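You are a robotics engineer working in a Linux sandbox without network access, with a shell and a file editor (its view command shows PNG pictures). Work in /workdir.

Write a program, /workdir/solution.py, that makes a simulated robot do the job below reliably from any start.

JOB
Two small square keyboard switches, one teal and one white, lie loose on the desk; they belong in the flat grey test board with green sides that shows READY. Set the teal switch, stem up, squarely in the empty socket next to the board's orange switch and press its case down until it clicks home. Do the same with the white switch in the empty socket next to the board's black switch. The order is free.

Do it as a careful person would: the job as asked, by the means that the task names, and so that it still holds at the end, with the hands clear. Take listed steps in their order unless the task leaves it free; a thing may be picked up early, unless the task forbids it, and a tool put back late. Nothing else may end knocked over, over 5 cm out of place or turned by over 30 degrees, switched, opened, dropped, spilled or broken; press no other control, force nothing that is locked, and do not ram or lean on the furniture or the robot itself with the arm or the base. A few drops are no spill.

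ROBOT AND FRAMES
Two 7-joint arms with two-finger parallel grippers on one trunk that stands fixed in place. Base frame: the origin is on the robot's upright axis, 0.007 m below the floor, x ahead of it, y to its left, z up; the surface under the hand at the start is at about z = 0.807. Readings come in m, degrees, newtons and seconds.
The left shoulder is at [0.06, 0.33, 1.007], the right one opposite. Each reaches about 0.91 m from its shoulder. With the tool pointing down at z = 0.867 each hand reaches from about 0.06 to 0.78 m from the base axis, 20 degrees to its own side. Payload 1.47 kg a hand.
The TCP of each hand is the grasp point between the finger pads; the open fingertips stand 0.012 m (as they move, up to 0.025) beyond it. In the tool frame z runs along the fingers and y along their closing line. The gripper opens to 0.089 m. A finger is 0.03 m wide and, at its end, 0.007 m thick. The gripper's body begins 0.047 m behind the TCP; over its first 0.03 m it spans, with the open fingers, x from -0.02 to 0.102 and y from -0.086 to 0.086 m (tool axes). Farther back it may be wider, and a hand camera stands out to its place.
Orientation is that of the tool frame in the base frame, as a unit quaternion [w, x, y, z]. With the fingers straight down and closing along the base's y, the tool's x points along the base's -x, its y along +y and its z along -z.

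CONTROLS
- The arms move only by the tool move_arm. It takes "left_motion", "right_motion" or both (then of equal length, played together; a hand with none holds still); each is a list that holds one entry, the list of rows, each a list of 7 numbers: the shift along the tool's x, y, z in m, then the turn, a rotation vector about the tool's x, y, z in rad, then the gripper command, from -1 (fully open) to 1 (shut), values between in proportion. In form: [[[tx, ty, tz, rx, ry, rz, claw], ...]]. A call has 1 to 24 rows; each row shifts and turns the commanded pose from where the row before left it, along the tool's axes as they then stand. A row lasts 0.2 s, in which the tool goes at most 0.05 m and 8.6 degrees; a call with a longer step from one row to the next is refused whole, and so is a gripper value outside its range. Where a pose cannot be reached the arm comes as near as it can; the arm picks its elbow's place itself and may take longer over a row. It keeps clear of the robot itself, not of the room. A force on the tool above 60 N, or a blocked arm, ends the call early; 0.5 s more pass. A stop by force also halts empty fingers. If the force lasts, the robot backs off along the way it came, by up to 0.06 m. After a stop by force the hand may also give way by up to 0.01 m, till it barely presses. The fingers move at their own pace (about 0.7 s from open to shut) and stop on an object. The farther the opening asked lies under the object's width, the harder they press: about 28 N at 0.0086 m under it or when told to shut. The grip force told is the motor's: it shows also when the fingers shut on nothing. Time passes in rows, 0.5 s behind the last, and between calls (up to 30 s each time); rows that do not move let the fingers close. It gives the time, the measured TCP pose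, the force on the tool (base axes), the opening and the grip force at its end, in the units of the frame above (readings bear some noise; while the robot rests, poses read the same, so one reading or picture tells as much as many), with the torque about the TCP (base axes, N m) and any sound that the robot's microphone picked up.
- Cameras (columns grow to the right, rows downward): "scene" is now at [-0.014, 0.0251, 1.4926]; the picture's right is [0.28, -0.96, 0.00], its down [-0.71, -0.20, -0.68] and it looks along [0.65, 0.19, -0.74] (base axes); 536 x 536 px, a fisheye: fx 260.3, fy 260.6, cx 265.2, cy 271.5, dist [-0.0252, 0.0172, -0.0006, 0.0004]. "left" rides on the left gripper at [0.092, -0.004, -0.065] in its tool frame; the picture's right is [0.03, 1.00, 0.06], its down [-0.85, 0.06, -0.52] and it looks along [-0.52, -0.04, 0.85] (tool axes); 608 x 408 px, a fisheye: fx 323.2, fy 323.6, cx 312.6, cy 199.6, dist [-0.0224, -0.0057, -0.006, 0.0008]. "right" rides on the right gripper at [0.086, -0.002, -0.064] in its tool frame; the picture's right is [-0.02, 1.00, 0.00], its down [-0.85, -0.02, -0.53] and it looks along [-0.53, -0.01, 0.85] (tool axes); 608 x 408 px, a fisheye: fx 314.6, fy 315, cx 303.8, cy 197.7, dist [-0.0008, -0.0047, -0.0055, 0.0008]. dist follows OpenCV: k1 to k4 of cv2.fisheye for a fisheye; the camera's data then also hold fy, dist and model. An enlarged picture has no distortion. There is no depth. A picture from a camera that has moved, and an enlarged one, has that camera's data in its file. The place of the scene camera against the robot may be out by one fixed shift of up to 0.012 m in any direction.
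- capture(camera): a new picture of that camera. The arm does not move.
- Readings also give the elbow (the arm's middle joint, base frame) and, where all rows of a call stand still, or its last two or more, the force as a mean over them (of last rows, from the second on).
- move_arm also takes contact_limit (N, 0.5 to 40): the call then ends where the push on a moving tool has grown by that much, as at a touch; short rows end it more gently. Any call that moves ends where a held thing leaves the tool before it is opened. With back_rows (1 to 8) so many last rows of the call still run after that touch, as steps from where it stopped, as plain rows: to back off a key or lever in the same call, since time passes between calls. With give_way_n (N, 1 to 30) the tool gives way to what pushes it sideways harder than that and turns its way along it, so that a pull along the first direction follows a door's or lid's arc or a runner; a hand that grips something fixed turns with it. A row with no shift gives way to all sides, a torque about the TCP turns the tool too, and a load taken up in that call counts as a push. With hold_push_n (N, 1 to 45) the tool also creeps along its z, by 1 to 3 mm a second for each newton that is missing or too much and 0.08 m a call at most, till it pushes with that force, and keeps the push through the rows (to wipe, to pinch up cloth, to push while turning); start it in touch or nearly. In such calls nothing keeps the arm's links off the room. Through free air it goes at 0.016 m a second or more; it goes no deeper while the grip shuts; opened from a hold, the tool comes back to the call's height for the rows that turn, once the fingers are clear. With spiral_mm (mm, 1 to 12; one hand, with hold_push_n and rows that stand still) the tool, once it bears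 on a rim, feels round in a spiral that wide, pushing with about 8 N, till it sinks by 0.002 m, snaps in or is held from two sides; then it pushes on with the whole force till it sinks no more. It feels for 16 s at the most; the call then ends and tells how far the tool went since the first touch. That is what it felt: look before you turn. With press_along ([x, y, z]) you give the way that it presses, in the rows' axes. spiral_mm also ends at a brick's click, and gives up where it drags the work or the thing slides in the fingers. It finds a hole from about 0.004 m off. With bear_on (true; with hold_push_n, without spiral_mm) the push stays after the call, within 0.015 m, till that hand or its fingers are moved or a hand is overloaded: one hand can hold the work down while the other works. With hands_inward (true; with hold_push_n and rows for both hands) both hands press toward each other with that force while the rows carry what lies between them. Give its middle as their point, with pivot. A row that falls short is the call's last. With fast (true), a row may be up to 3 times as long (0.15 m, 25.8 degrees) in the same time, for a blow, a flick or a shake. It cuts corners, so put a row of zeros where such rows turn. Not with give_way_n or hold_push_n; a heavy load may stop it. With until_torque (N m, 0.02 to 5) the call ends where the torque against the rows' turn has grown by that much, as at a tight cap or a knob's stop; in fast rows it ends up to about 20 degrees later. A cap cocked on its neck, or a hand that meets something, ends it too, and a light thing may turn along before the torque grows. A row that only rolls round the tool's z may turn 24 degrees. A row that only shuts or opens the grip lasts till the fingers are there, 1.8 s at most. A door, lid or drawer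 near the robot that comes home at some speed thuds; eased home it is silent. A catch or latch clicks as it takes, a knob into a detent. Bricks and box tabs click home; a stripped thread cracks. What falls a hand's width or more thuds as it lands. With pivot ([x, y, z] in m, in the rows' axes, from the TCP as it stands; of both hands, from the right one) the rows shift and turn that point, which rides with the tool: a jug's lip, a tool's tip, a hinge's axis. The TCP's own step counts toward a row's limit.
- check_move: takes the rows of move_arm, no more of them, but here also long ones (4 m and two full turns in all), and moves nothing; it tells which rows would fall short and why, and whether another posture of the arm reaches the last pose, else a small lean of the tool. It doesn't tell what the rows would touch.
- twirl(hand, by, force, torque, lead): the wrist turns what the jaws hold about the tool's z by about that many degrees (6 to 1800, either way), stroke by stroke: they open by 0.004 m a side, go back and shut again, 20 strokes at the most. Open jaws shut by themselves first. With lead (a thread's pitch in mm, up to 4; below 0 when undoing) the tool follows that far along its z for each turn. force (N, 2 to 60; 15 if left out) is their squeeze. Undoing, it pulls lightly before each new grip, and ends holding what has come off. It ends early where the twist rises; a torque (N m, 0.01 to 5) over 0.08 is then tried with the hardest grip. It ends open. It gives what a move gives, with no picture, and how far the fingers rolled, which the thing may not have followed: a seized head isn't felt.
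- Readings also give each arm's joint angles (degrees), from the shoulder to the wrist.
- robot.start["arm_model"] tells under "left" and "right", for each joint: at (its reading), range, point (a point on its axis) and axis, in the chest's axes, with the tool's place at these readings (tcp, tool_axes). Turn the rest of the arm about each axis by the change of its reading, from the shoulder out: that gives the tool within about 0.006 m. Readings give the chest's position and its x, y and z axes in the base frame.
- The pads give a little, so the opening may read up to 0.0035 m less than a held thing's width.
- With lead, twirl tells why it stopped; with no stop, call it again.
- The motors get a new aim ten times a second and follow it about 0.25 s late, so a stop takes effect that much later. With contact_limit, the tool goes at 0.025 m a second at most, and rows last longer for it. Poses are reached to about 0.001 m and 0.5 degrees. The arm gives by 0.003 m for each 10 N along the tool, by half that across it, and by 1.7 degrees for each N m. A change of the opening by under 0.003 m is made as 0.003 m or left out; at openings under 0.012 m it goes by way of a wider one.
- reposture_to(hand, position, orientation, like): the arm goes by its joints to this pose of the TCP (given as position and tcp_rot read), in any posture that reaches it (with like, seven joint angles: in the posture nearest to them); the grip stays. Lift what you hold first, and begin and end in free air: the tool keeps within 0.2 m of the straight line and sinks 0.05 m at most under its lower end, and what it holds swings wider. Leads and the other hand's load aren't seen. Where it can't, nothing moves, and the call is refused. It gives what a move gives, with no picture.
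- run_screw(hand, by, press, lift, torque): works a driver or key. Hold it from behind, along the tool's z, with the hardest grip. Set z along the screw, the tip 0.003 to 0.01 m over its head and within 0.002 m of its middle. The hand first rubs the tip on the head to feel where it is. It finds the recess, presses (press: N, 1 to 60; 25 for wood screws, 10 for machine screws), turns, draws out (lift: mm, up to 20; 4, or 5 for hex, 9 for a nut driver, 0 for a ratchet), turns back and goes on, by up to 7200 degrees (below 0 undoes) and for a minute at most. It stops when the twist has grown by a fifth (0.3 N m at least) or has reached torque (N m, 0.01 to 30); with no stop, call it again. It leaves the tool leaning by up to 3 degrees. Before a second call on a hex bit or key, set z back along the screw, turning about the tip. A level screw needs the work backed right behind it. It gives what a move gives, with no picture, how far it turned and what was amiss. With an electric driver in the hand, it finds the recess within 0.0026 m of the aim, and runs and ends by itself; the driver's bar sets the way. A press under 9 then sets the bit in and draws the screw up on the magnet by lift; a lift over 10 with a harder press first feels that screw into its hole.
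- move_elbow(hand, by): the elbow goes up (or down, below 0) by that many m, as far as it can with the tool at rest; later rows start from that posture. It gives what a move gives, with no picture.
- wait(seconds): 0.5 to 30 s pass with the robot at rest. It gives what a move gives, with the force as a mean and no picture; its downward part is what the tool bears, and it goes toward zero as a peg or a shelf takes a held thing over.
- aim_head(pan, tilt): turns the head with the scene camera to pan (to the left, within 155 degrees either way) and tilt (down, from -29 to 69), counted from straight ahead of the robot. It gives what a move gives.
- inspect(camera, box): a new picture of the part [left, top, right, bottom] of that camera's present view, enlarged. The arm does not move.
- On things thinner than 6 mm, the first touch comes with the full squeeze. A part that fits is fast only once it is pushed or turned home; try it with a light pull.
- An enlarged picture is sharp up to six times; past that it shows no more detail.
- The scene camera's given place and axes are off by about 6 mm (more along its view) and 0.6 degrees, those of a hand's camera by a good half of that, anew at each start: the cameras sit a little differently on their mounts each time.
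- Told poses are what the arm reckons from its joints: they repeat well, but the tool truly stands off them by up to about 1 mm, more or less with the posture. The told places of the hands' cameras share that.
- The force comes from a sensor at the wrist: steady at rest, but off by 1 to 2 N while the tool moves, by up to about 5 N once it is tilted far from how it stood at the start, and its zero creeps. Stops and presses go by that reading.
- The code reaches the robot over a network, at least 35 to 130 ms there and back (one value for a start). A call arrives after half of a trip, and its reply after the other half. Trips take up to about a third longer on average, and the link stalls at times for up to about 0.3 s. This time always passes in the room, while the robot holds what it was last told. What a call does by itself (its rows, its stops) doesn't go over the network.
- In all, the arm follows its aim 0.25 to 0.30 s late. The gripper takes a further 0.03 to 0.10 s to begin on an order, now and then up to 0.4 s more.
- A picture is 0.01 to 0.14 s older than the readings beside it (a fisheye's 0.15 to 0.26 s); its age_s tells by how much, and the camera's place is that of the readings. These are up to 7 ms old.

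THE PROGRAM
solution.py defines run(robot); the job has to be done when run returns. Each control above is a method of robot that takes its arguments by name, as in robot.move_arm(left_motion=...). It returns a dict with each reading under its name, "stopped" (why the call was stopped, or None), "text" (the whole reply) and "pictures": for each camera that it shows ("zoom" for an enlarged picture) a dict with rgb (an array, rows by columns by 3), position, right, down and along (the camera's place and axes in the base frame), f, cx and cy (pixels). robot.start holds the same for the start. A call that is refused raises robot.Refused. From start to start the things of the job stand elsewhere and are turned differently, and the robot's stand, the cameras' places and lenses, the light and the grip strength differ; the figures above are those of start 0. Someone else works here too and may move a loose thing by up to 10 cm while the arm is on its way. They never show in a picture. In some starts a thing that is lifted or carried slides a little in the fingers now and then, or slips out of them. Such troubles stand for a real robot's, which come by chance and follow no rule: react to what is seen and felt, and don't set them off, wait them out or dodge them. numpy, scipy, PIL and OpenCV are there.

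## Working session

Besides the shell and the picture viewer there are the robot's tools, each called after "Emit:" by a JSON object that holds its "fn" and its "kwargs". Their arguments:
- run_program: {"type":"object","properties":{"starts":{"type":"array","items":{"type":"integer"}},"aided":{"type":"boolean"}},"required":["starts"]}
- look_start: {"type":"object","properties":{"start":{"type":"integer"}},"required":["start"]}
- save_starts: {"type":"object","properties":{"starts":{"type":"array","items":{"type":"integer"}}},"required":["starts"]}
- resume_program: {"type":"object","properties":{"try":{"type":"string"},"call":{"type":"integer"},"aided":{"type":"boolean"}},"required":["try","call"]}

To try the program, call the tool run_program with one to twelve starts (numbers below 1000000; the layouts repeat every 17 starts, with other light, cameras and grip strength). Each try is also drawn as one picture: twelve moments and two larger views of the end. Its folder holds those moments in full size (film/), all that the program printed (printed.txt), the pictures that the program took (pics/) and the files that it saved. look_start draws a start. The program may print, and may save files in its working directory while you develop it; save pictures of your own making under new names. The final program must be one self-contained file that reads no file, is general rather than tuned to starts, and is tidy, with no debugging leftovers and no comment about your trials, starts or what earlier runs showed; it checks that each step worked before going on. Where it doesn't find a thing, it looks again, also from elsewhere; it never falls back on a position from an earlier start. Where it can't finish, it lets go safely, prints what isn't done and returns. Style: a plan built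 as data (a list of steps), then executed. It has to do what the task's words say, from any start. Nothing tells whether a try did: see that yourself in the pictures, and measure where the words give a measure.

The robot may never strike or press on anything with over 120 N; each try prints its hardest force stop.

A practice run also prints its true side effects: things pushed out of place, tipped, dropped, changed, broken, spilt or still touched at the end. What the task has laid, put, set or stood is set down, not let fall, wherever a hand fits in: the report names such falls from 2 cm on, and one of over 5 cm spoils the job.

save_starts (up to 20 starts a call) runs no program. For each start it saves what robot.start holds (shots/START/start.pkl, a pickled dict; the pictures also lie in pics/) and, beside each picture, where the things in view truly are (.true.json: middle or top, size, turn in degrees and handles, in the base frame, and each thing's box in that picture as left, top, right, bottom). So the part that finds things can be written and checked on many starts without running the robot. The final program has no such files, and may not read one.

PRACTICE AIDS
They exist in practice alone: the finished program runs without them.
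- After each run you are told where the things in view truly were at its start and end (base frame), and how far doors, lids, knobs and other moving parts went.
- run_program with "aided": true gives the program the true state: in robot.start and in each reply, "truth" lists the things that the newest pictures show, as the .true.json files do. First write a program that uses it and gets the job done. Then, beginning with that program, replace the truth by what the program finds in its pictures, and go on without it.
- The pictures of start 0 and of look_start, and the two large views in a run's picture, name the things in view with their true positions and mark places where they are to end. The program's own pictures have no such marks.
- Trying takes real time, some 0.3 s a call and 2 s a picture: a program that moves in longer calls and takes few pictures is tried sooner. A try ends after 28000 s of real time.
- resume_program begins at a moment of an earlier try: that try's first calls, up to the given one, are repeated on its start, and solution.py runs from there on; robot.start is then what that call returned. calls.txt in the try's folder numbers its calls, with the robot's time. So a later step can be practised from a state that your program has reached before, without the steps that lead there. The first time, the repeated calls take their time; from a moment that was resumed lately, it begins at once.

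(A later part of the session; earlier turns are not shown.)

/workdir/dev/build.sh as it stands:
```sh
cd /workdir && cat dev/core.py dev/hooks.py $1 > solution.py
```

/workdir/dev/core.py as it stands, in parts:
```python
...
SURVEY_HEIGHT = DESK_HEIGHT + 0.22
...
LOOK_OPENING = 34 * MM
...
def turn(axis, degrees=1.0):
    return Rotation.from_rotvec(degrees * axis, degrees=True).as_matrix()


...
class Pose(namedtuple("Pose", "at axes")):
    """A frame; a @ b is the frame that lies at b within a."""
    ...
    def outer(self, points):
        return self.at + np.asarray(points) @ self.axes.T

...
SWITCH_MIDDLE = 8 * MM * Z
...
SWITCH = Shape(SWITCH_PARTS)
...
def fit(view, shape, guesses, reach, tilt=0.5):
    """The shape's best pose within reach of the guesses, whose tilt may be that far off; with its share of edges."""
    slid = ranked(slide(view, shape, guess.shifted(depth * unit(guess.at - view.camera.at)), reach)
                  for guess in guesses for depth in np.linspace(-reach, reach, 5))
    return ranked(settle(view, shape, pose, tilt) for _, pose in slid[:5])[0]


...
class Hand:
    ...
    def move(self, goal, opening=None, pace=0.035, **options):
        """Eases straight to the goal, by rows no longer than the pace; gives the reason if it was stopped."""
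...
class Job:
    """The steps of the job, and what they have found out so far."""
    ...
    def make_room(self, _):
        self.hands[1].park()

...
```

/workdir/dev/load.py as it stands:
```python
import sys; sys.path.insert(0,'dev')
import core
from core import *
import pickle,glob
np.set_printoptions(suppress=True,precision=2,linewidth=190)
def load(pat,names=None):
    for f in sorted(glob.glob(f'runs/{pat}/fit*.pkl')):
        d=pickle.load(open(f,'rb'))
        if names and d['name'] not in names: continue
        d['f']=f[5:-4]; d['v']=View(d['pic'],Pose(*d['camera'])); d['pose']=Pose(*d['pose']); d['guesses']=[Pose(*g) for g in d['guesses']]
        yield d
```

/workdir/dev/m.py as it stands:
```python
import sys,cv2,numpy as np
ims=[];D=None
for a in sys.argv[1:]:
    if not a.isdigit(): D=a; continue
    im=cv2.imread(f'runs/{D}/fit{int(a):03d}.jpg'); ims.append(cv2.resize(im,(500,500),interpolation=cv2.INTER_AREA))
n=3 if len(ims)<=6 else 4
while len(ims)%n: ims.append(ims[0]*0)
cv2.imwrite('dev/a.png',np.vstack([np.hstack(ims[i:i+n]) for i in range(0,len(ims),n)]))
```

```bash
cd /workdir; head -60 runs/014_start34/log.txt | cut -c1-220
```

```text
STEP make room
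    1 r 15  4.2 [0.2798, -0.3304, 1.0775] F [0.0, 0.4, -0.2] w 0.0888 0.0  
STEP find the board
    2 l 16  8.9 [0.3079, 0.0011, 1.0203] F [-0.2, 0.3, 0.1] w 0.0341 0.0  
  fit0 FINGERS 0.97 at [ 309.2    4.9 1016.8] yaw -0.3 tilt 179.7 d [-1.2  3.5  3.5] [-0.3  0.3  0.1] 
  fit1 BOARD 0.85 at [329.5  12.5 827. ] yaw 129.5 tilt 0.4 d [2.2 1.8 7. ] [-0.3  0.1 -2.5] err [ 1.5  0.5 -0. ] yaw 0.5
STEP find the teal switch
    9 l 8  15.4 [0.4707, 0.0503, 1.0201] F [-0.4, 0.0, 0.1] w 0.0341 0.0  
  fit2 SWITCH 0.79 at [500.3 180.1 807.6] yaw 5.8 tilt 0.3 d [ 6.  -0.2 -6.4] [  0.   -0.3 -39.2] err [1.3 0.1 0.8] yaw -0.2 truetilt 0
STEP choose a grip on the teal switch
STEP go to the teal switch
    14 l 8  20.3 [0.4997, 0.1803, 0.9098] F [-0.1, 0.1, 0.1] w 0.0341 0.0  
    15 l 4  21.8 [0.5, 0.1804, 0.8795] F [-0.3, 0.0, 0.0] w 0.0341 0.1  
  fit3 FINGERS 0.97 at [500.1 180.5 879.5] yaw 5.8 tilt 179.9 d [-0.1  0.   0. ] [-0.   0.3 -0. ] 
  fit4 SWITCH 0.94 at [499.6 180.3 807.2] yaw 5.7 tilt 0.7 d [-0.7  0.3 -0.4] [-0.1 -0.4 -0.1] err [0.6 0.3 0.4] yaw -0.3 truetilt 0
STEP pick up the teal switch
    20 l 4  25.7 [0.4989, 0.1803, 0.8588] F [0.0, 0.0, 0.0] w 0.0241 0.0  
    21 l 13 CL 28.9 [0.4988, 0.1807, 0.839] F [-0.1, 0.0, 0.1] w 0.0241 0.1  
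  fit5 SWITCH 0.93 at [499.  180.  807.2] yaw 5.7 tilt 0.6 d [-0.7 -0.3  0.1] [-0.   0.1  0. ] err [-0.1 -0.   0.4] yaw -0.3 truetilt 0
    24 l 1  31.2 [0.4989, 0.1807, 0.8391] F [-0.1, 0.0, 0.3] w 0.0148 19.8  
STEP set the teal switch in its socket
    25 l 4  32.7 [0.4988, 0.1811, 0.8793] F [-0.1, 0.1, 0.0] w 0.0148 20.3  
    26 l 17  34.7 [0.4508, 0.1056, 0.8791] F [0.0, -0.2, 0.2] w 0.0148 19.9  
    27 l 12  35.7 [0.4498, 0.105, 0.8786] F [0.0, 0.0, -0.1] w 0.0148 19.9  
    28 l 11  36.5 [0.4498, 0.1049, 0.8786] F [0.0, 0.0, -0.1] w 0.0148 19.6  
SETBACK set the teal switch in its socket the arm does not reach
    29 l 1  37.3 [0.4498, 0.1048, 0.8785] F [0.0, 0.0, 0.1] w 0.0148 19.6  
    30 l 6  39.2 [0.4991, 0.1801, 0.8797] F [0.0, 0.0, 0.0] w 0.0148 19.8  
    31 l 24 CL 44.6 [0.4997, 0.1806, 0.839] F [-0.1, 0.2, 2.5] w 0.0148 20.0  
    32 l 5 CL 45.8 [0.4996, 0.1806, 0.839] F [-0.2, 0.0, 0.7] w 0.0148 20.0 stopped in row 3 (left hand): the force on the tool changed by as much as was asked; the c 
    33 l 1  46.8 [0.4996, 0.1807, 0.839] F [-0.3, 0.0, 0.0] w 0.0241 0.0  
    34 l 5  48.4 [0.4992, 0.1807, 0.8916] F [0.0, 0.0, 0.1] w 0.0241 0.2  
STEP find the board
    35 l 4  49.8 [0.4996, 0.1807, 0.91] F [-0.1, 0.0, 0.0] w 0.0241 0.1  
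    36 l 13  53.4 [0.2998, 0.0123, 1.0194] F [0.0, 0.0, 0.0] w 0.0341 0.0  
  fit6 BOARD 0.85 at [330.4  12.5 827.1] yaw 129.5 tilt 0.6 d [4.6 1.1 7.1] [-0.6  0.3 -2.5] err [2.4 0.5 0.1] yaw 0.5
STEP find the teal switch
    41 l 11  59.3 [0.4701, 0.1795, 1.0199] F [-0.3, 0.1, 0.1] w 0.0341 0.1  
  fit7 SWITCH 0.86 at [501.5 181.  808.7] yaw 5.5 tilt 0.7 d [ 3.1 -1.8 -5.4] [ -0.3  -0.6 -39.5] err [ 1.4 -0.   1.9] yaw 0.5 truetilt 0
STEP choose a grip on the teal switch
STEP go to the teal switch
    45 l 6  62.6 [0.5011, 0.1808, 0.9096] F [0.1, 0.1, 0.2] w 0.0341 0.1  
    46 l 4  64.0 [0.5016, 0.1805, 0.8805] F [0.0, 0.0, 0.2] w 0.0341 0.1  
  fit8 FINGERS 1.00 at [500.9 180.5 881.5] yaw 5.1 tilt 179.1 d [ 0.7 -0.  -0.8] [ 0.1 -0.1  0. ] 
  fit9 SWITCH 0.97 at [500.9 180.9 806.6] yaw 5.5 tilt 0.5 d [-0.6  0.  -2.1] [0.1 0.2 0. ] err [ 0.9 -0.1 -0.2] yaw 0.5 truetilt 0
STEP pick up the teal switch
    51 l 4  68.0 [0.5009, 0.1805, 0.8586] F [-0.1, 0.1, 0.2] w 0.0241 0.1  
    52 l 13 CL 71.2 [0.501, 0.1808, 0.8385] F [-0.1, 0.0, 0.3] w 0.0241 0.2  
  fit10 SWITCH 0.96 at [500.5 180.8 806.1] yaw 5.6 tilt 0.4 d [-0.5 -0.1 -0.5] [-0.   0.1  0.1] err [ 0.4 -0.2 -0.7] yaw 0.6 truetilt 0
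    55 l 1  73.5 [0.501, 0.1808, 0.8386] F [-0.1, 0.0, 0.4] w 0.0148 20.2  
STEP set the teal switch in its socket
    56 l 4  74.9 [0.5014, 0.1806, 0.8803] F [-0.1, 0.0, 0.1] w 0.0148 19.5  
    57 l 17  76.9 [0.4531, 0.1048, 0.8799] F [-0.3, -0.2, 0.1] w 0.0148 20.5  
    58 l 12  77.9 [0.4512, 0.1045, 0.8797] F [-0.1, 0.0, 0.2] w 0.0148 20.3  
    59 l 11  78.9 [0.4502, 0.1031, 0.8789] F [-0.1, 0.0, 0.2] w 0.0148 19.7  
SETBACK set the teal switch in its socket the arm does not reach
    60 l 1  79.8 [0.4501, 0.1031, 0.8796] F [-0.2, 0.1, 0.1] w 0.0148 19.8  
    61 l 6  81.6 [0.501, 0.1808, 0.8802] F [-0.1, 0.2, 0.3] w 0.0148 20.1  
    62 l 24 CL 87.0 [0.5015, 0.1806, 0.8387] F [-0.4, 0.1, 0.8] w 0.0148 20.1  
    63 l 6 CL 88.2 [0.5016, 0.1806, 0.8387] F [-0.3, 0.2, 0.6] w 0.0148 20.5 stopped in row 3 (left hand): the force on the tool changed by as much as was asked; the c 
```

```bash
cd /workdir; python3 -c "
import pickle,glob,numpy as np
d=pickle.load(open('shots/0/start.pkl','rb'))
import pprint
pprint.pprint(d['arm_model'],width=200,compact=True)
for i in range(34):
    d=pickle.load(open(f'shots/{i}/start.pkl','rb'))
    print(i,d['left_position'],d['left_joint angles'],d['left_elbow'],d['right_position'],d['right_joint angles'])
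print([k for k in d])
"
cat > dev/x2.py <<'E'

def run(robot):
    job = Job(robot)
    print(robot.start['text'][:1500])
    job.make_room(None)
    h = job.hand
    tool = Pose(np.r_[np.clip(job.board.at[:2] - [0.03, 0], [0.3, -0.1], [0.58, 0.3]), SURVEY_HEIGHT], turn(Y, 180))
    print(tool.at)
    d = (tool.at - h.pose.at) @ h.pose.axes
    r = robot.check_move(left_motion=[[list(d) + [0,0,0,0]]]); print(r['text']); print({k:v for k,v in r.items() if k not in ('text','pictures')})
    h.move(tool, LOOK_OPENING)
    r = robot.wait(seconds=0.5); print(r['text'])
E
sh dev/build.sh dev/x2.py
```

```text
{'left': {'at': [88.97, -54.62, -59.2, 124.46, -44.45, 91.0, -136.08],
          'axis': [[0.0, 0.0, -1.0], [0.9998, 0.0179, 0.0], [0.0146, -0.8152, -0.579], [0.5031, 0.5064, -0.7003], [-0.7207, 0.693, -0.0166], [0.6931, 0.7208, -0.0002], [0.0007, -0.0004, 1.0]],
          'point': [[0.06, 0.33, 0.0], [0.06, 0.33, 0.0], [0.0557, 0.5689, 0.1696], [0.1011, 0.5541, 0.1916], [0.3849, 0.3565, 0.2526], [0.3849, 0.3565, 0.2526], [0.4396, 0.3039, 0.1555]],
          'range': [[-175.0, 175.0], [-116.0, 118.0], [-175.0, 175.0], [-3.0, 181.0], [-175.0, 175.0], [-95.0, 178.0], [-175.0, 175.0]],
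          'slides': [False, False, False, False, False, False, False],
          'tcp': [0.4395, 0.3039, 0.0057],
          'tool_axes': [[-1.0, -0.0008, 0.0007], [-0.0008, 1.0, 0.0004], [-0.0007, 0.0004, -1.0]]},
 'right': {'at': [42.25, -12.98, -3.6, 114.31, -0.82, 78.65, -141.07],
           'axis': [[0.0, 0.0, 1.0], [-0.6723, 0.7402, 0.0], [-0.1662, -0.151, 0.9745], [-0.6257, 0.7799, 0.0141], [0.763, 0.6157, -0.1969], [-0.628, 0.7782, 0.0], [-0.0001, -0.0001, -1.0]],
           'point': [[0.06, -0.33, 0.0], [0.06, -0.33, 0.0], [0.0113, -0.3742, 0.2855], [0.0513, -0.3423, 0.2973], [0.3252, -0.1228, 0.3058], [0.3252, -0.1228, 0.3058], [0.3843, -0.075, 0.2088]],
           'range': [[-175.0, 175.0], [-116.0, 118.0], [-175.0, 175.0], [-3.0, 181.0], [-175.0, 175.0], [-95.0, 178.0], [-175.0, 175.0]],
           'slides': [False, False, False, False, False, False, False],
           'tcp': [0.3843, -0.0751, 0.059],
           'tool_axes': [[-1.0, 0.0006, 0.0001], [0.0006, 1.0, -0.0001], [-0.0001, -0.0001, -1.0]]}}
0 [0.4394, 0.3041, 1.0128] [89.0, -54.6, -59.2, 124.5, -44.5, 91.0, -136.1] [0.1009, 0.554, 1.1986] [0.3842, -0.0751, 1.0659] [42.2, -13.0, -3.6, 114.3, -0.8, 78.6, -141.1]
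1 [0.3987, 0.2352, 1.086] [69.7, -34.4, -38.9, 120.1, -20.8, 88.1, -143.2] [0.0449, 0.4648, 1.2719] [0.4388, -0.1463, 1.0406] [64.8, -14.0, -34.8, 116.6, -8.2, 75.1, -147.1]
2 [0.5395, 0.3886, 1.0284] [-105.8, -23.1, 86.3, 104.8, 23.6, 77.8, 154.9] [0.1411, 0.2362, 1.2779] [0.3779, -0.1029, 1.0798] [53.8, -17.9, -15.3, 115.9, -4.7, 81.3, -140.0]
3 [0.3758, 0.2696, 1.1022] [63.5, -39.7, -34.6, 121.3, -21.3, 92.8, -145.5] [0.0179, 0.4811, 1.26] [0.3812, -0.09, 1.0686] [47.7, -15.4, -9.4, 116.0, -2.5, 79.2, -140.9]
4 [0.501, 0.4248, 1.0163] [86.9, -50.9, -70.9, 110.7, -47.1, 90.8, -155.2] [0.098, 0.5489, 1.2047] [0.3867, -0.0621, 1.112] [36.9, -10.3, 2.4, 104.1, 0.1, 86.1, -140.7]
5 [0.3995, 0.2329, 1.0483] [30.3, -25.1, -11.7, 127.2, -5.0, 77.6, -159.2] [-0.0018, 0.3778, 1.2941] [0.4555, -0.0814, 1.0408] [28.6, -2.4, 3.5, 107.5, 0.1, 74.9, -148.0]
6 [0.4018, 0.2299, 1.062] [43.9, -26.2, -21.9, 124.4, -9.6, 80.3, -154.3] [0.0119, 0.4028, 1.2911] [0.4526, -0.0916, 0.9987] [26.5, -3.1, 4.8, 115.2, 0.0, 67.8, -148.9]
7 [0.3731, 0.2738, 1.0991] [67.2, -42.7, -36.5, 122.1, -23.8, 94.0, -143.1] [0.0239, 0.4968, 1.2511] [0.4424, -0.1353, 1.0033] [57.2, -10.2, -28.2, 120.5, -5.1, 68.6, -148.7]
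8 [0.396, 0.2386, 1.0528] [69.0, -36.1, -40.1, 126.2, -22.5, 83.5, -142.6] [0.0409, 0.473, 1.2669] [0.4282, -0.178, 1.0804] [95.5, -33.3, -54.4, 112.9, -26.8, 88.4, -133.1]
9 [0.3784, 0.2666, 1.1002] [85.0, -51.1, -43.1, 119.8, -32.8, 100.3, -132.0] [0.078, 0.536, 1.221] [0.3799, -0.0938, 1.0742] [51.7, -16.2, -13.0, 115.6, -3.7, 80.3, -140.2]
10 [0.4802, 0.3463, 1.0466] [-63.7, -20.5, 52.6, 115.4, 16.6, 77.9, 163.5] [0.0649, 0.2461, 1.2931] [0.4447, -0.1271, 1.0014] [44.5, -8.1, -15.8, 119.8, -2.4, 68.1, -150.2]
11 [0.4092, 0.2169, 1.0701] [70.7, -30.9, -40.2, 120.7, -19.4, 84.0, -143.1] [0.0538, 0.451, 1.2789] [0.4391, -0.146, 1.0428] [65.8, -14.1, -35.6, 116.3, -8.4, 75.4, -146.9]
12 [0.409, 0.2161, 1.0618] [70.7, -30.8, -40.6, 122.0, -19.6, 82.9, -143.1] [0.0541, 0.451, 1.279] [0.4408, -0.1401, 1.048] [64.9, -12.9, -34.4, 114.7, -7.5, 76.1, -147.1]
13 [0.4301, 0.17, 1.0597] [52.3, -16.5, -25.0, 117.0, -7.0, 78.1, -150.4] [0.055, 0.3731, 1.3012] [0.5841, -0.2733, 0.9987] [-56.2, 28.5, 76.8, 98.1, -28.5, 76.6, -154.0]
14 [0.4125, 0.211, 1.0427] [70.8, -29.8, -41.5, 124.5, -19.6, 79.3, -142.8] [0.0559, 0.4469, 1.281] [0.4649, -0.201, 1.0268] [96.0, -30.7, -64.1, 116.8, -27.8, 79.0, -138.8]
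15 [0.4115, 0.2873, 1.0313] [68.8, -39.7, -46.6, 128.3, -27.9, 82.4, -146.4] [0.038, 0.4929, 1.2549] [0.439, -0.1461, 1.068] [65.2, -14.0, -34.6, 112.2, -8.0, 79.6, -147.1]
16 [0.3828, 0.2601, 1.0783] [45.2, -32.3, -24.2, 125.2, -12.7, 85.0, -154.4] [-0.0071, 0.4281, 1.2802] [0.4588, -0.0613, 1.0123] [28.4, 0.6, 5.5, 108.7, 0.0, 70.7, -146.0]
17 [0.4623, 0.4391, 1.0831] [-70.8, -18.7, 46.7, 110.1, 13.6, 83.2, 152.8] [0.076, 0.2611, 1.296] [0.4531, -0.0947, 1.0193] [27.4, -3.8, 3.5, 112.6, 0.2, 71.2, -149.3]
18 [0.412, 0.2101, 1.0486] [70.9, -29.4, -41.3, 123.3, -19.1, 80.4, -143.0] [0.0571, 0.4449, 1.282] [0.3742, -0.1169, 1.0879] [53.3, -19.9, -15.6, 116.2, -5.3, 83.1, -140.8]
19 [0.4126, 0.3389, 1.0455] [-63.9, -40.0, 45.8, 126.2, 27.6, 84.8, 151.7] [0.0229, 0.169, 1.2551] [0.3801, -0.0947, 1.0825] [48.1, -16.0, -10.0, 114.2, -2.8, 81.6, -141.1]
20 [0.4875, 0.3724, 1.0309] [-72.0, -19.8, 57.8, 116.0, 17.2, 75.4, 159.8] [0.08, 0.2469, 1.2921] [0.4452, -0.1263, 1.0065] [44.7, -8.1, -15.8, 118.9, -2.4, 68.9, -150.2]
21 [0.3582, 0.2938, 1.1131] [52.2, -40.7, -28.5, 122.3, -18.1, 94.4, -151.7] [-0.016, 0.4689, 1.2589] [0.3825, -0.0826, 1.0888] [45.1, -14.0, -6.5, 111.5, -1.6, 82.4, -141.1]
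22 [0.4477, 0.2914, 1.016] [91.4, -52.4, -60.4, 122.6, -43.6, 90.0, -135.7] [0.111, 0.545, 1.2059] [0.3793, -0.0991, 1.0909] [49.9, -16.7, -11.7, 113.4, -3.5, 83.0, -140.9]
23 [0.3953, 0.2406, 1.0647] [45.6, -28.6, -23.7, 125.2, -11.3, 81.5, -153.9] [0.0071, 0.4149, 1.2871] [0.3831, -0.0801, 1.0767] [44.4, -13.7, -5.8, 113.2, -1.4, 80.5, -141.0]
24 [0.4078, 0.2184, 1.0331] [70.4, -31.6, -41.9, 126.9, -21.0, 78.6, -142.6] [0.0532, 0.4549, 1.2772] [0.4428, -0.1359, 1.0506] [64.8, -12.1, -34.3, 113.7, -7.0, 76.4, -147.1]
25 [0.417, 0.2005, 1.0161] [72.0, -27.2, -43.5, 127.0, -19.2, 74.6, -142.7] [0.0631, 0.436, 1.2852] [0.4255, -0.1818, 1.0291] [66.0, -21.2, -37.6, 123.0, -13.4, 74.6, -146.2]
26 [0.3959, 0.2399, 1.0742] [44.7, -28.2, -22.8, 123.7, -10.7, 82.6, -154.3] [0.0062, 0.412, 1.2879] [0.4532, -0.092, 1.0187] [26.5, -3.5, 4.6, 112.3, 0.3, 71.2, -149.1]
27 [0.5071, 0.3226, 1.0194] [97.2, -46.9, -70.8, 111.6, -43.7, 88.3, -144.3] [0.1351, 0.5239, 1.2199] [0.4469, -0.1202, 1.0299] [41.4, -7.6, -12.2, 114.7, -1.7, 72.8, -150.1]
28 [0.3959, 0.2399, 1.0447] [68.9, -36.6, -40.6, 127.7, -23.0, 82.3, -142.4] [0.04, 0.475, 1.2661] [0.4191, -0.1964, 1.0673] [92.0, -37.4, -52.3, 117.6, -28.8, 87.8, -132.5]
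29 [0.4604, 0.1715, 1.0489] [76.0, -14.9, -48.3, 113.4, -11.3, 77.0, -148.8] [0.0881, 0.38, 1.299] [0.4156, -0.2036, 1.0863] [91.4, -38.2, -50.5, 115.2, -28.6, 91.2, -132.9]
30 [0.4604, 0.2711, 1.004] [72.5, -26.3, -55.0, 124.2, -22.2, 72.9, -152.4] [0.07, 0.4408, 1.2828] [0.4458, -0.1245, 1.0303] [45.0, -8.4, -15.8, 115.2, -2.4, 72.8, -149.9]
31 [0.4559, 0.2772, 1.0232] [89.1, -43.8, -60.8, 120.9, -37.4, 85.2, -139.6] [0.103, 0.5151, 1.236] [0.4287, -0.176, 1.0207] [66.1, -19.9, -37.9, 123.6, -12.6, 72.6, -146.2]
32 [0.4469, 0.2928, 1.0808] [92.2, -48.8, -55.8, 112.9, -38.9, 97.6, -138.1] [0.111, 0.5289, 1.222] [0.3815, -0.0875, 1.0812] [42.1, -14.7, -4.4, 113.5, -1.1, 81.2, -141.9]
33 [0.3491, 0.3037, 1.103] [66.4, -50.2, -35.0, 124.4, -26.7, 99.0, -142.3] [0.009, 0.523, 1.2281] [0.4612, -0.0405, 0.9959] [28.0, 3.8, 8.0, 107.6, -0.5, 68.7, -143.8]
['stopped', 'text', 'time', 'left_position', 'left_tcp_rot', 'left_ft_force', 'left_wrist_torque', 'left_grip_width', 'left_grip_force', 'left_joint angles', 'left_elbow', 'right_position', 'right_tcp_rot', 'right_ft_force', 'right_wrist_torque', 'right_grip_width', 'right_grip_force', 'right_joint angles', 'right_elbow', 'chest position', 'chest axes', 'head pan, tilt', 'pictures', 'arm_model']
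```

Emit:
{"fn": "run_program", "kwargs": {"starts": [37], "aided": true}}

```text
start 37: the program ran to its end; ended at 9 s after 4 calls; force stops 0; side effects: none; picture: runs/015_start37/film.png
truly, at the start (base frame, m): hot-swap board middle [0.486, -0.031, 0.806], turned 105.0 degrees; hot-swap switch middle [0.476, -0.054, 0.821], turned 105.0 degrees; mouse middle [0.564, 0.395, 0.819], turned -95.0 degrees; hot-swap switch middle [0.466, -0.015, 0.821], turned 105.0 degrees; hot-swap switch middle [0.44, 0.146, 0.805], turned -80.0 degrees; hot-swap board test button middle [0.494, 0.034, 0.818], slid to -0.0 (shut 0.0, open 0.002); hot-swap switch middle [0.55, 0.163, 0.805], turned -88.0 degrees; desk keyboard second control key middle [0.537, 0.54, 0.826], slid to -0.0 (shut 0.0, open 0.004); desk keyboard menu key middle [0.534, 0.563, 0.826], slid to -0.0 (shut 0.0, open 0.004); desk keyboard second shift key middle [0.554, 0.557, 0.826], slid to -0.0 (shut 0.0, open 0.004); desk keyboard enter key middle [0.573, 0.555, 0.825], slid to -0.0 (shut 0.0, open 0.004); desk keyboard backslash key middle [0.593, 0.551, 0.826], slid to -0.0 (shut 0.0, open 0.004); computer glass door middle [0.588, -0.378, 0.922], turned to 0.0 degrees (shut 0.0, open 100.0); desk keyboard function key middle [0.53, 0.587, 0.826], slid to -0.0 (shut 0.0, open 0.004); desk keyboard backspace key middle [0.611, 0.558, 0.826], slid to -0.0 (shut 0.0, open 0.004); desk keyboard slash key middle [0.548, 0.592, 0.826], slid to -0.0 (shut 0.0, open 0.004)
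truly, at the end (base frame, m): hot-swap board middle [0.486, -0.031, 0.806], turned 105.0 degrees; hot-swap switch middle [0.466, -0.015, 0.821], turned 105.0 degrees; hot-swap switch middle [0.476, -0.054, 0.821], turned 105.0 degrees; hot-swap board test button middle [0.494, 0.034, 0.818], slid to -0.0 (shut 0.0, open 0.002); hot-swap switch middle [0.44, 0.146, 0.805], turned -80.0 degrees; hot-swap switch middle [0.55, 0.163, 0.805], turned -88.0 degrees; desk up button middle [0.287, -0.066, 0.733], slid to -0.0 (shut 0.0, open 0.002); desk down button middle [0.29, -0.095, 0.733], slid to -0.0 (shut 0.0, open 0.002); computer glass door middle [0.588, -0.378, 0.922], turned to 0.0 degrees (shut 0.0, open 100.0); desk sitting height button middle [0.294, -0.124, 0.733], slid to -0.0 (shut 0.0, open 0.002); desk standing height button middle [0.297, -0.153, 0.733], slid to -0.0 (shut 0.0, open 0.002); keycap box middle [0.839, 0.053, 0.85], turned -74.0 degrees; mini radio tuning dial middle [0.822, 0.239, 1.007], turned to 0.0 degrees (shut 0.0, open 270.0)
truly, parts that move: hot-swap board test button slides from 0 (shut) to 2 (open) mm: -0 at the start, -0 to -0 on the way, -0 at the end; desk keyboard second control key slides from 0 (shut) to 4 (open) mm: -0 at the start, -0 to -0 on the way, -0 at the end; desk keyboard menu key slides from 0 (shut) to 4 (open) mm: -0 at the start, -0 to -0 on the way, -0 at the end; desk keyboard second shift key slides from 0 (shut) to 4 (open) mm: -0 at the start, -0 to -0 on the way, -0 at the end; desk keyboard enter key slides from 0 (shut) to 4 (open) mm: -0 at the start, -0 to -0 on the way, -0 at the end; desk keyboard backslash key slides from 0 (shut) to 4 (open) mm: -0 at the start, -0 to -0 on the way, -0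 at the end; computer glass door turns from 0 (shut) to 100 (open) degrees: 0 at the start, 0 to 0 on the way, 0 at the end; desk keyboard function key slides from 0 (shut) to 4 (open) mm: -0 at the start, -0 to -0 on the way, -0 at the end
, 0.829]], 'moves': 'slides', 'axis': [0.0, 0.0, -1.0], 'now': -0.0, 'shut_open': [0.0, 0.004]}, {'name': 'hot-swap board test button', 'centre': [0.494, 0.034, 0.818], 'handles': [[0.494, 0.034, 0.821]], 'moves': 'slides', 'axis': [0.0, 0.0, -1.0], 'now': -0.0, 'shut_open': [0.0, 0.002]}, {'name': 'desk keyboard backslash key', 'centre': [0.593, 0.551, 0.826], 'handles': [[0.593, 0.551, 0.83]], 'moves': 'slides', 'axis': [0.0, 0.0, -1.0], 'now': -0.0, 'shut_open': [0.0, 0.004]}, {'name': 'desk keyboard function key', 'centre': [0.53, 0.587, 0.826], 'handles': [[0.53, 0.587, 0.83]], 'moves': 'slides', 'axis': [0.0, 0.0, -1.0], 'now': -0.0, 'shut_open': [0.0, 0.004]}, {'name': 'computer glass door', 'centre': [0.588, -0.378, 0.922], 'handles': [[0.587, -0.488, 0.921]], 'moves': 'turns', 'axis': [0.0, 0.0, -1.0], 'pivot': [0.573, -0.257, 0.896], 'now': 0.0, 'shut_open': [0.0, 100.0]}, {'name': 'desk keyboard backspace key', 'centre': [0.611, 0.558, 0.826], 'handles': [[0.611, 0.558, 0.831]], 'moves': 'slides', 'axis': [0.0, 0.0, -1.0], 'now': -0.0, 'shut_open': [0.0, 0.004]}, {'name': 'desk keyboard slash key', 'centre': [0.548, 0.592, 0.826], 'handles': [[0.548, 0.592, 0.83]], 'moves': 'slides', 'axis': [0.0, 0.0, -1.0], 'now': -0.0, 'shut_open': [0.0, 0.004]}, {'name': 'desk keyboard close-bracket key', 'centre': [0.59, 0.574, 0.826], 'handles': [[0.59, 0.574, 0.83]], 'moves': 'slides', 'axis': [0.0, 0.0, -1.0], 'now': -0.0, 'shut_open': [0.0, 0.004]}, {'name': 'desk keyboard quote key', 'centre': [0.569, 0.585, 0.825], 'handles': [[0.569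, 0.585, 0.829]], 'moves': 'slides', 'axis': [0.0, 0.0, -1.0], 'now': -0.0, 'shut_open': [0.0, 0.004]}]}
time: 8.6
left_position: [0.4653, -0.0103, 1.0173]
left_tcp_rot: [-0.001, 0.003, 1.0, 0.003]
left_ft_force: [0.0, -0.1, 0.1]
left_mean force: [-0.1, -0.06, -0.09]
left_wrist_torque: [0.02, -0.01, -0.01]
left_grip_width: 0.0346
left_grip_force: 0.1
left_joint angles: [-92.2, -86.6, 53.3, 89.4, 85.9, 126.7, 175.4]
left_elbow: [0.113, 0.0411, 1.0558]
right_position: [0.2801, -0.3303, 1.0769]
right_tcp_rot: [-0.001, -0.001, 1.0, 0.001]
right_ft_force: [0.3, 0.0, 0.3]
right_mean force: [0.31, -0.11, 0.35]
right_wrist_torque: [0.0, 0.04, 0.0]
right_grip_width: 0.0889
right_grip_force: 0.2
right_joint angles: [29.9, -54.4, -16.4, 138.0, -13.2, 95.1, -161.1]
right_elbow: [-0.1142, -0.4468, 1.2189]
chest position: [0.0001, -0.0, 1.007]
chest axes: [[1.0, 0.0, 0.0], [0.0, 1.0, 0.0], [0.0, 0.0, 1.0]]
head pan, tilt: [-16.0, 46.0]
```

```bash
cd /workdir; grep -v "^{" runs/015_start37/printed.txt | cut -c1-600 | head -50
```

```text
time: 0.0
left_position: [0.4424, 0.3085, 1.0053]
left_tcp_rot: [0.0, 0.0, 1.0, 0.0]
left_ft_force: [0.0, 0.0, 0.0]
left_wrist_torque: [0.0, 0.0, 0.0]
left_grip_width: 0.0889
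left_grip_force: 0.0
left_joint angles: [-56.8, -30.4, 50.0, 127.8, 23.7, 74.2, 162.2]
left_elbow: [0.0281, 0.208, 1.2771]
right_position: [0.4528, -0.0939, 1.0463]
right_tcp_rot: [-0.001, -0.001, 1.0, 0.0]
right_ft_force: [0.0, 0.0, 0.0]
right_wrist_torque: [0.0, 0.0, 0.0]
right_grip_width: 0.0889
right_grip_force: 0.0
right_joint angles: [26.6, -4.1, 4.2, 108.5, 0.4, 75.7, -149.4]
right_elbow: [0.0861, -0.3129, 1.3029]
chest position: [0.0001, -0.0, 1.007]
chest axes: [[1.0, 0.0001, 0.0], [-0.0001, 1.0, 0.0], [0.0, 0.0, 1.0]]
head pan, tilt: [-16.0, 46.0]
[ 0.5 -0.   1. ]
left hand would fall short: row 1 (row 1: joint 7 at its end (1 is at the shoulder); short by 0.016 m and 0.0 degrees; another posture of the arm reaches the last pose)
time: 8.6
left_position: [0.4653, -0.0103, 1.0173]
left_tcp_rot: [-0.001, 0.003, 1.0, 0.003]
left_ft_force: [0.0, -0.1, 0.1]
left_mean force: [-0.1, -0.06, -0.09]
left_wrist_torque: [0.02, -0.01, -0.01]
left_grip_width: 0.0346
left_grip_force: 0.1
left_joint angles: [-92.2, -86.6, 53.3, 89.4, 85.9, 126.7, 175.4]
left_elbow: [0.113, 0.0411, 1.0558]
right_position: [0.2801, -0.3303, 1.0769]
right_tcp_rot: [-0.001, -0.001, 1.0, 0.001]
right_ft_force: [0.3, 0.0, 0.3]
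right_mean force: [0.31, -0.11, 0.35]
right_wrist_torque: [0.0, 0.04, 0.0]
right_grip_width: 0.0889
right_grip_force: 0.2
right_joint angles: [29.9, -54.4, -16.4, 138.0, -13.2, 95.1, -161.1]
right_elbow: [-0.1142, -0.4468, 1.2189]
chest position: [0.0001, -0.0, 1.007]
chest axes: [[1.0, 0.0, 0.0], [0.0, 1.0, 0.0], [0.0, 0.0, 1.0]]
head pan, tilt: [-16.0, 46.0]
```

```bash
cd /workdir; grep -B4 -A6 -n "held thing" runs/*/log.txt | cut -c1-230 | head -70; cat runs/014_start35/printed.txt | head -20
```

```text
runs/011_start9/log.txt-87-    wait
runs/011_start9/log.txt-88-  fit17 SWITCH 0.86 at [477.9  93.9 794.4] yaw 2.8 tilt 0.8 d [-0.6  0.3 -0.3] [ 0.   0.2 -0. ] err [-0.3 -0.1  0.6] yaw -0.2 truetilt 0
runs/011_start9/log.txt-89-    96 l 1  98.9 [0.478, 0.0933, 0.8246] F [-0.1, -0.3, 0.2] w 0.0152 27.4  
runs/011_start9/log.txt-90-STEP set the white switch in its socket
runs/011_start9/log.txt:91:    97 l 4  100.2 [0.4779, 0.0932, 0.8656] F [-0.2, -0.1, 0.4] w 0.0 22.5 stopped in row 4 (left hand): the held thing left the tool; the commanded pose is now the  
runs/011_start9/log.txt:92:SETBACK set the white switch in its socket stopped in row 4 (left hand): the held thing left the tool; the commanded pose is now the measured one
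runs/011_start9/log.txt-93-    98 l 3  101.5 [0.4779, 0.0931, 0.8793] F [-0.1, -0.4, -0.3] w 0.0 22.8  
runs/011_start9/log.txt-94-STEP find the board
runs/011_start9/log.txt-95-    99 l 4  102.9 [0.4781, 0.0932, 0.9099] F [-0.3, -0.1, 0.1] w 0.0 22.7  
runs/011_start9/log.txt-96-    100 l 7  104.9 [0.4635, 0.0128, 1.0198] F [-0.4, -0.1, 0.4] w 0.0341 0.0  
runs/011_start9/log.txt-97-    wait
runs/011_start9/log.txt-98-    wait
--
runs/011_start9/log.txt-120-    wait
runs/011_start9/log.txt-121-  fit24 SWITCH 0.97 at [478.3  94.1 795. ] yaw 13.0 tilt 0.8 d [-0.8  0.1 -0.2] [-0.   0.1 -0. ] err [0.2 0.1 1.2] yaw 0.0 truetilt 0
runs/011_start9/log.txt-122-    131 l 1  133.4 [0.4787, 0.094, 0.8249] F [-0.3, -0.2, 0.3] w 0.0148 28.1  
runs/011_start9/log.txt-123-STEP set the white switch in its socket
runs/011_start9/log.txt:124:    132 l 4  134.9 [0.4793, 0.0936, 0.8656] F [-0.1, 0.0, 0.3] w 0.0 22.8 stopped in row 4 (left hand): the held thing left the tool; the commanded pose is now the  
runs/011_start9/log.txt:125:SETBACK set the white switch in its socket stopped in row 4 (left hand): the held thing left the tool; the commanded pose is now the measured one
runs/011_start9/log.txt-126-    133 l 3  136.1 [0.479, 0.0936, 0.8793] F [0.1, 0.0, 0.4] w 0.0 22.7  
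runs/011_start9/log.txt-127-STEP find the board
runs/011_start9/log.txt-128-    134 l 4  137.5 [0.4792, 0.0939, 0.9095] F [-0.3, -0.1, 0.1] w 0.0 23.1  
runs/011_start9/log.txt-129-    135 l 7  139.6 [0.4645, 0.0133, 1.0201] F [0.0, -0.2, 0.5] w 0.0341 0.2  
runs/011_start9/log.txt-130-    wait
runs/011_start9/log.txt-131-    wait
--
runs/014_start35/log.txt-57-  fit18 SWITCH 0.93 at [526.1 120.7 794.5] yaw -0.4 tilt 1.0 d [-0.6  0.  -0.6] [-0.  0.  0.] err [-0.1 -0.4 -0.3] yaw -0.4 truetilt 0
runs/014_start35/log.txt-58-    73 l 1  83.7 [0.5263, 0.121, 0.8265] F [0.3, 0.1, -0.3] w 0.0153 27.5  
runs/014_start35/log.txt-59-STEP set the white switch in its socket
runs/014_start35/log.txt-60-    74 l 4  85.1 [0.5262, 0.1208, 0.8683] F [0.1, 0.1, -0.5] w 0.0153 28.5  
runs/014_start35/log.txt:61:    75 l 16  87.6 [0.4914, -0.018, 0.8682] F [0.4, 0.2, -0.2] w 0.0 22.1 stopped in row 10 (left hand): the held thing left the tool; the commanded pose is now the 
runs/014_start35/log.txt:62:SETBACK set the white switch in its socket stopped in row 10 (left hand): the held thing left the tool; the commanded pose is now the measured one
runs/014_start35/log.txt-63-    76 l 1  88.7 [0.4913, -0.0181, 0.8681] F [0.0, 0.0, -0.4] w 0.0239 0.0  
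runs/014_start35/log.txt-64-    77 l 3  89.9 [0.4914, -0.0178, 0.8802] F [0.1, 0.3, -0.4] w 0.0239 0.0  
runs/014_start35/log.txt-65-STEP find the board
runs/014_start35/log.txt-66-    78 l 4  91.3 [0.4916, -0.0185, 0.9106] F [0.2, 0.1, -0.5] w 0.0239 0.1  
runs/014_start35/log.txt-67-    79 l 7  93.4 [0.4026, -0.0598, 1.0199] F [0.2, 0.2, -0.5] w 0.034 0.0  
runs/014_start35/log.txt-68-  fit19 BOARD 0.78 at [433.7 -59.4 815. ] yaw -71.2 tilt 1.0 d [-0.4  2.2 -5. ] [ 1.  -0.1  0.8] err [ 2.7 -0.4  0. ] yaw -0.2
Could not set the white switch in its socket: stopped in row 10 (left hand): the held thing left the tool; the commanded pose is now the measured one
Could not find the white switch: it is not to be seen
Could not find the white switch: it is not to be seen
Could not go to the white switch: it is no longer where it was
Could not find the white switch: it is not to be seen
Could not go to the white switch: it is no longer where it was
Could not find the white switch: it is not to be seen
Could not find the white switch: it is not to be seen
Could not go to the white switch: it is no longer where it was
Could not find the white switch: it is not to be seen
Done: seating the teal switch next to the orange one.
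NOT done (it is loose): seating the white switch next to the black one.
time 608.4 fits 240
```

```bash
cd /workdir; grep -n "SWITCH" runs/014_start35/log.txt | cut -c1-200 | sed -n 10,30p; python3 dev/m.py 014_start35 15 16 17 18 19 20
```

```text
40:  fit13 SWITCH 0.87 at [425.8   2.5 812.2] yaw 18.2 tilt 0.7 d [-0.   1.5 -0.7] [ 0.  -0.9  0. ] err [-0.3  0.5  0.4] yaw 0.2 truetilt 0
47:  fit15 SWITCH 0.73 at [528.2 120.1 796.8] yaw -0.3 tilt 0.9 d [ 1.6 -1.5 -5.8] [ -0.1  -0.9 -45.3] err [ 2.1 -1.   2. ] yaw -0.3 truetilt 0
53:  fit17 SWITCH 0.91 at [526.7 120.6 795.1] yaw -0.5 tilt 1.0 d [-1.5  0.5 -1.6] [-0.1 -0.1 -0.1] err [ 0.6 -0.4  0.3] yaw -0.5 truetilt 0
57:  fit18 SWITCH 0.93 at [526.1 120.7 794.5] yaw -0.4 tilt 1.0 d [-0.6  0.  -0.6] [-0.  0.  0.] err [-0.1 -0.4 -0.3] yaw -0.4 truetilt 0
71:  fit20 SWITCH 0.33 at [490.9  61.6 778.4] yaw 3.8 tilt 3.1 d [  8.8  -0.9 -23.6] [  3.1   0.2 -41.2] err [ 13.1   9.2 -16.4] yaw 0.8 truetilt 144
72:  fit21 SWITCH 0.32 at [ 382.  -150.   803.8] yaw -0.6 tilt 1.2 d [-1.4  4.3  1.8] [ -0.3   1.2 -45.6] err [-68.9 -76.9  -8. ] yaw -19.6 truetilt 0
73:  fit22 SWITCH 0.22 at [358.2  32.8 807.9] yaw 33.0 tilt 0.7 d [  3.6 -13.7   5.9] [  0.6  -0.3 -12. ] err [-67.8  30.8  -3.9] yaw 15.0 truetilt 0
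74:  fit23 SWITCH 0.42 at [305.9 185.6 790.4] yaw 37.5 tilt 3.0 d [  9.6  12.5 -11.6] [ 1.6  2.5 -7.5] err [-171.6  133.7   -4.4] yaw 34.5 truetilt 144
75:  fit24 SWITCH 0.26 at [ 360.3 -132.   819.5] yaw 76.2 tilt 0.8 d [15.8  4.  17.5] [ 0.3 -0.7 31.2] err [-90.7 -59.1   7.7] yaw -32.8 truetilt 0
77:  fit25 SWITCH 0.38 at [478.6  61.6 807. ] yaw 10.9 tilt 1.7 d [0.1 2.1 4.9] [ -0.4  -1.7 -34.1] err [ 0.3  9.5 12.1] yaw 7.9 truetilt 144
78:  fit26 SWITCH 0.33 at [ 391.  -160.7  795.3] yaw 51.9 tilt 0.2 d [ -8.2 -12.5  -6.7] [-0.1 -0.1  6.9] err [-60.  -87.7 -16.5] yaw 32.9 truetilt 0
79:  fit27 SWITCH 0.38 at [ 356.5 -116.3  803.4] yaw 86.6 tilt 0.9 d [  4.4 -10.5   1.3] [-0.8 -0.3 41.6] err [-94.6 -43.3  -8.4] yaw -22.4 truetilt 0
80:  fit28 SWITCH 0.38 at [407.  -54.4 801.5] yaw 18.4 tilt 0.2 d [ 4.6  3.2 -0.5] [ -0.2  -0.1 -26.6] err [-31.1 -18.4 -10.3] yaw -0.6 truetilt 0
81:  fit29 SWITCH 0.46 at [397.6 -27.5 801.1] yaw 18.0 tilt 1.5 d [ 2.9  0.6 -0.9] [  1.4   0.5 -27. ] err [-28.2 -29.7 -10.7] yaw 0.0 truetilt 0
83:  fit30 SWITCH 0.35 at [480.6  57.9 798.1] yaw 4.2 tilt 0.4 d [ 1.8  3.7 -3.9] [  0.2   0.4 -40.8] err [2.7 5.9 3.3] yaw 1.2 truetilt 144
84:  fit31 SWITCH 0.29 at [880.7 147.3 789.2] yaw 31.5 tilt 0.7 d [  4.2  -2.3 -12.8] [ -0.6  -0.3 -13.5] err [402.6  95.4  -5.6] yaw 28.5 truetilt 144
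85:  fit32 SWITCH 0.19 at [503.7  33.1 798.3] yaw 6.1 tilt 0.3 d [-3.6  2.4 -3.7] [ -0.2   0.2 -38.9] err [ 25.7 -18.8   3.5] yaw 3.1 truetilt 144
86:  fit33 SWITCH 0.24 at [ 647.  -234.   786.6] yaw 5.0 tilt 0.8 d [  2.2 -10.6 -15.4] [  0.1   0.8 -40. ] err [ 196.1 -160.9  -25.2] yaw -14.0 truetilt 0
87:  fit34 SWITCH 0.33 at [ 434.5 -271.8  785.7] yaw -5.6 tilt 1.6 d [ -3.8  15.4 -16.3] [  0.7   1.5 -50.6] err [ -16.3 -198.8  -26.1] yaw -24.6 truetilt 0
89:  fit35 SWITCH 0.23 at [479.3  56.5 801.4] yaw 29.9 tilt 1.5 d [-0.1  0.9 -0.6] [  0.7   1.3 -15.1] err [1.5 4.6 6.6] yaw 26.9 truetilt 144
90:  fit36 SWITCH 0.76 at [427.4   2.9 814. ] yaw 18.8 tilt 0.8 d [-6.9  2.5 12. ] [  0.4  -0.7 -26.2] err [1.3 0.8 2.2] yaw 0.8 truetilt 0
```

View /workdir/dev/a.png

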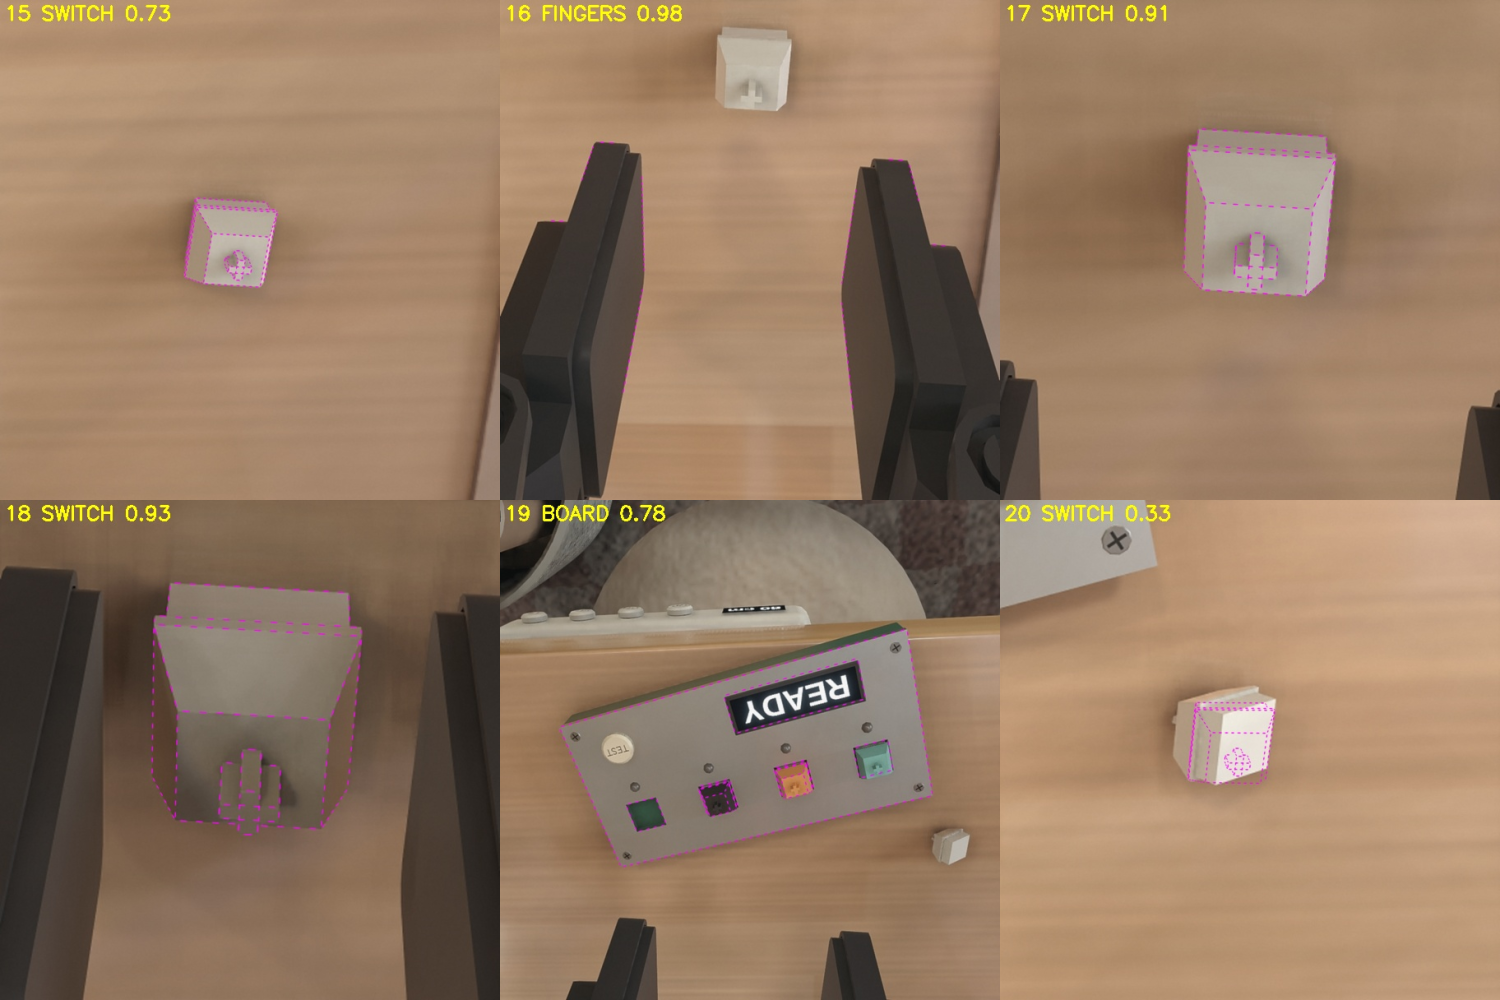

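```bash
cd /workdir; cat > dev/t5.py <<'E'
from load import *
import time,sys
def tumbled(middle):
    return [Pose(middle, turn(Z, yaw) @ turn(Y, tilt)) @ Pose(-SWITCH_MIDDLE, np.eye(3))
            for tilt in range(0, 181, 18) for yaw in range(0, 360 if tilt % 180 else 90, 10)]
for run,n in (('014_start35',30),('011_start14',30)):
    k=0
    for d in load(run,['SWITCH']):
        if int(d['f'][-3:])<(15 if '35' in run else 2): continue
        k+=1
        if k>n: break
        sw=[t for t in d['truth'] if t['name']=='hot-swap switch']
        m=d['guesses'][0].outer(SWITCH_MIDDLE)
        t=min(sw,key=lambda t:np.linalg.norm(m-t['centre']))
        t0=time.time()
        s,p=fit(d['v'],SWITCH,tumbled(m),d['reach'],tilt=3)
        print(d['f'],f"up {d['share']:.2f} all {s:.2f} tilt {p.tilt:.0f} yaw {p.yaw:.0f} ytilt {p.axes[2,1]:.2f}",'true',t['tilt'],t['yaw'],'err',(p.outer(.0082*Z)-t['centre'])*1000,f'{time.time()-t0:.1f}s',flush=True)
E
PYTHONPATH=dev python3 dev/t5.py
```

```text
Traceback (most recent call last):
  File "/workdir/dev/t5.py", line 1, in <module>
    from load import *
  File "/workdir/dev/load.py", line 2, in <module>
    import core
  File "/workdir/dev/core.py", line 12, in <module>
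    import cv2
ModuleNotFoundError: No module named 'cv2'
```

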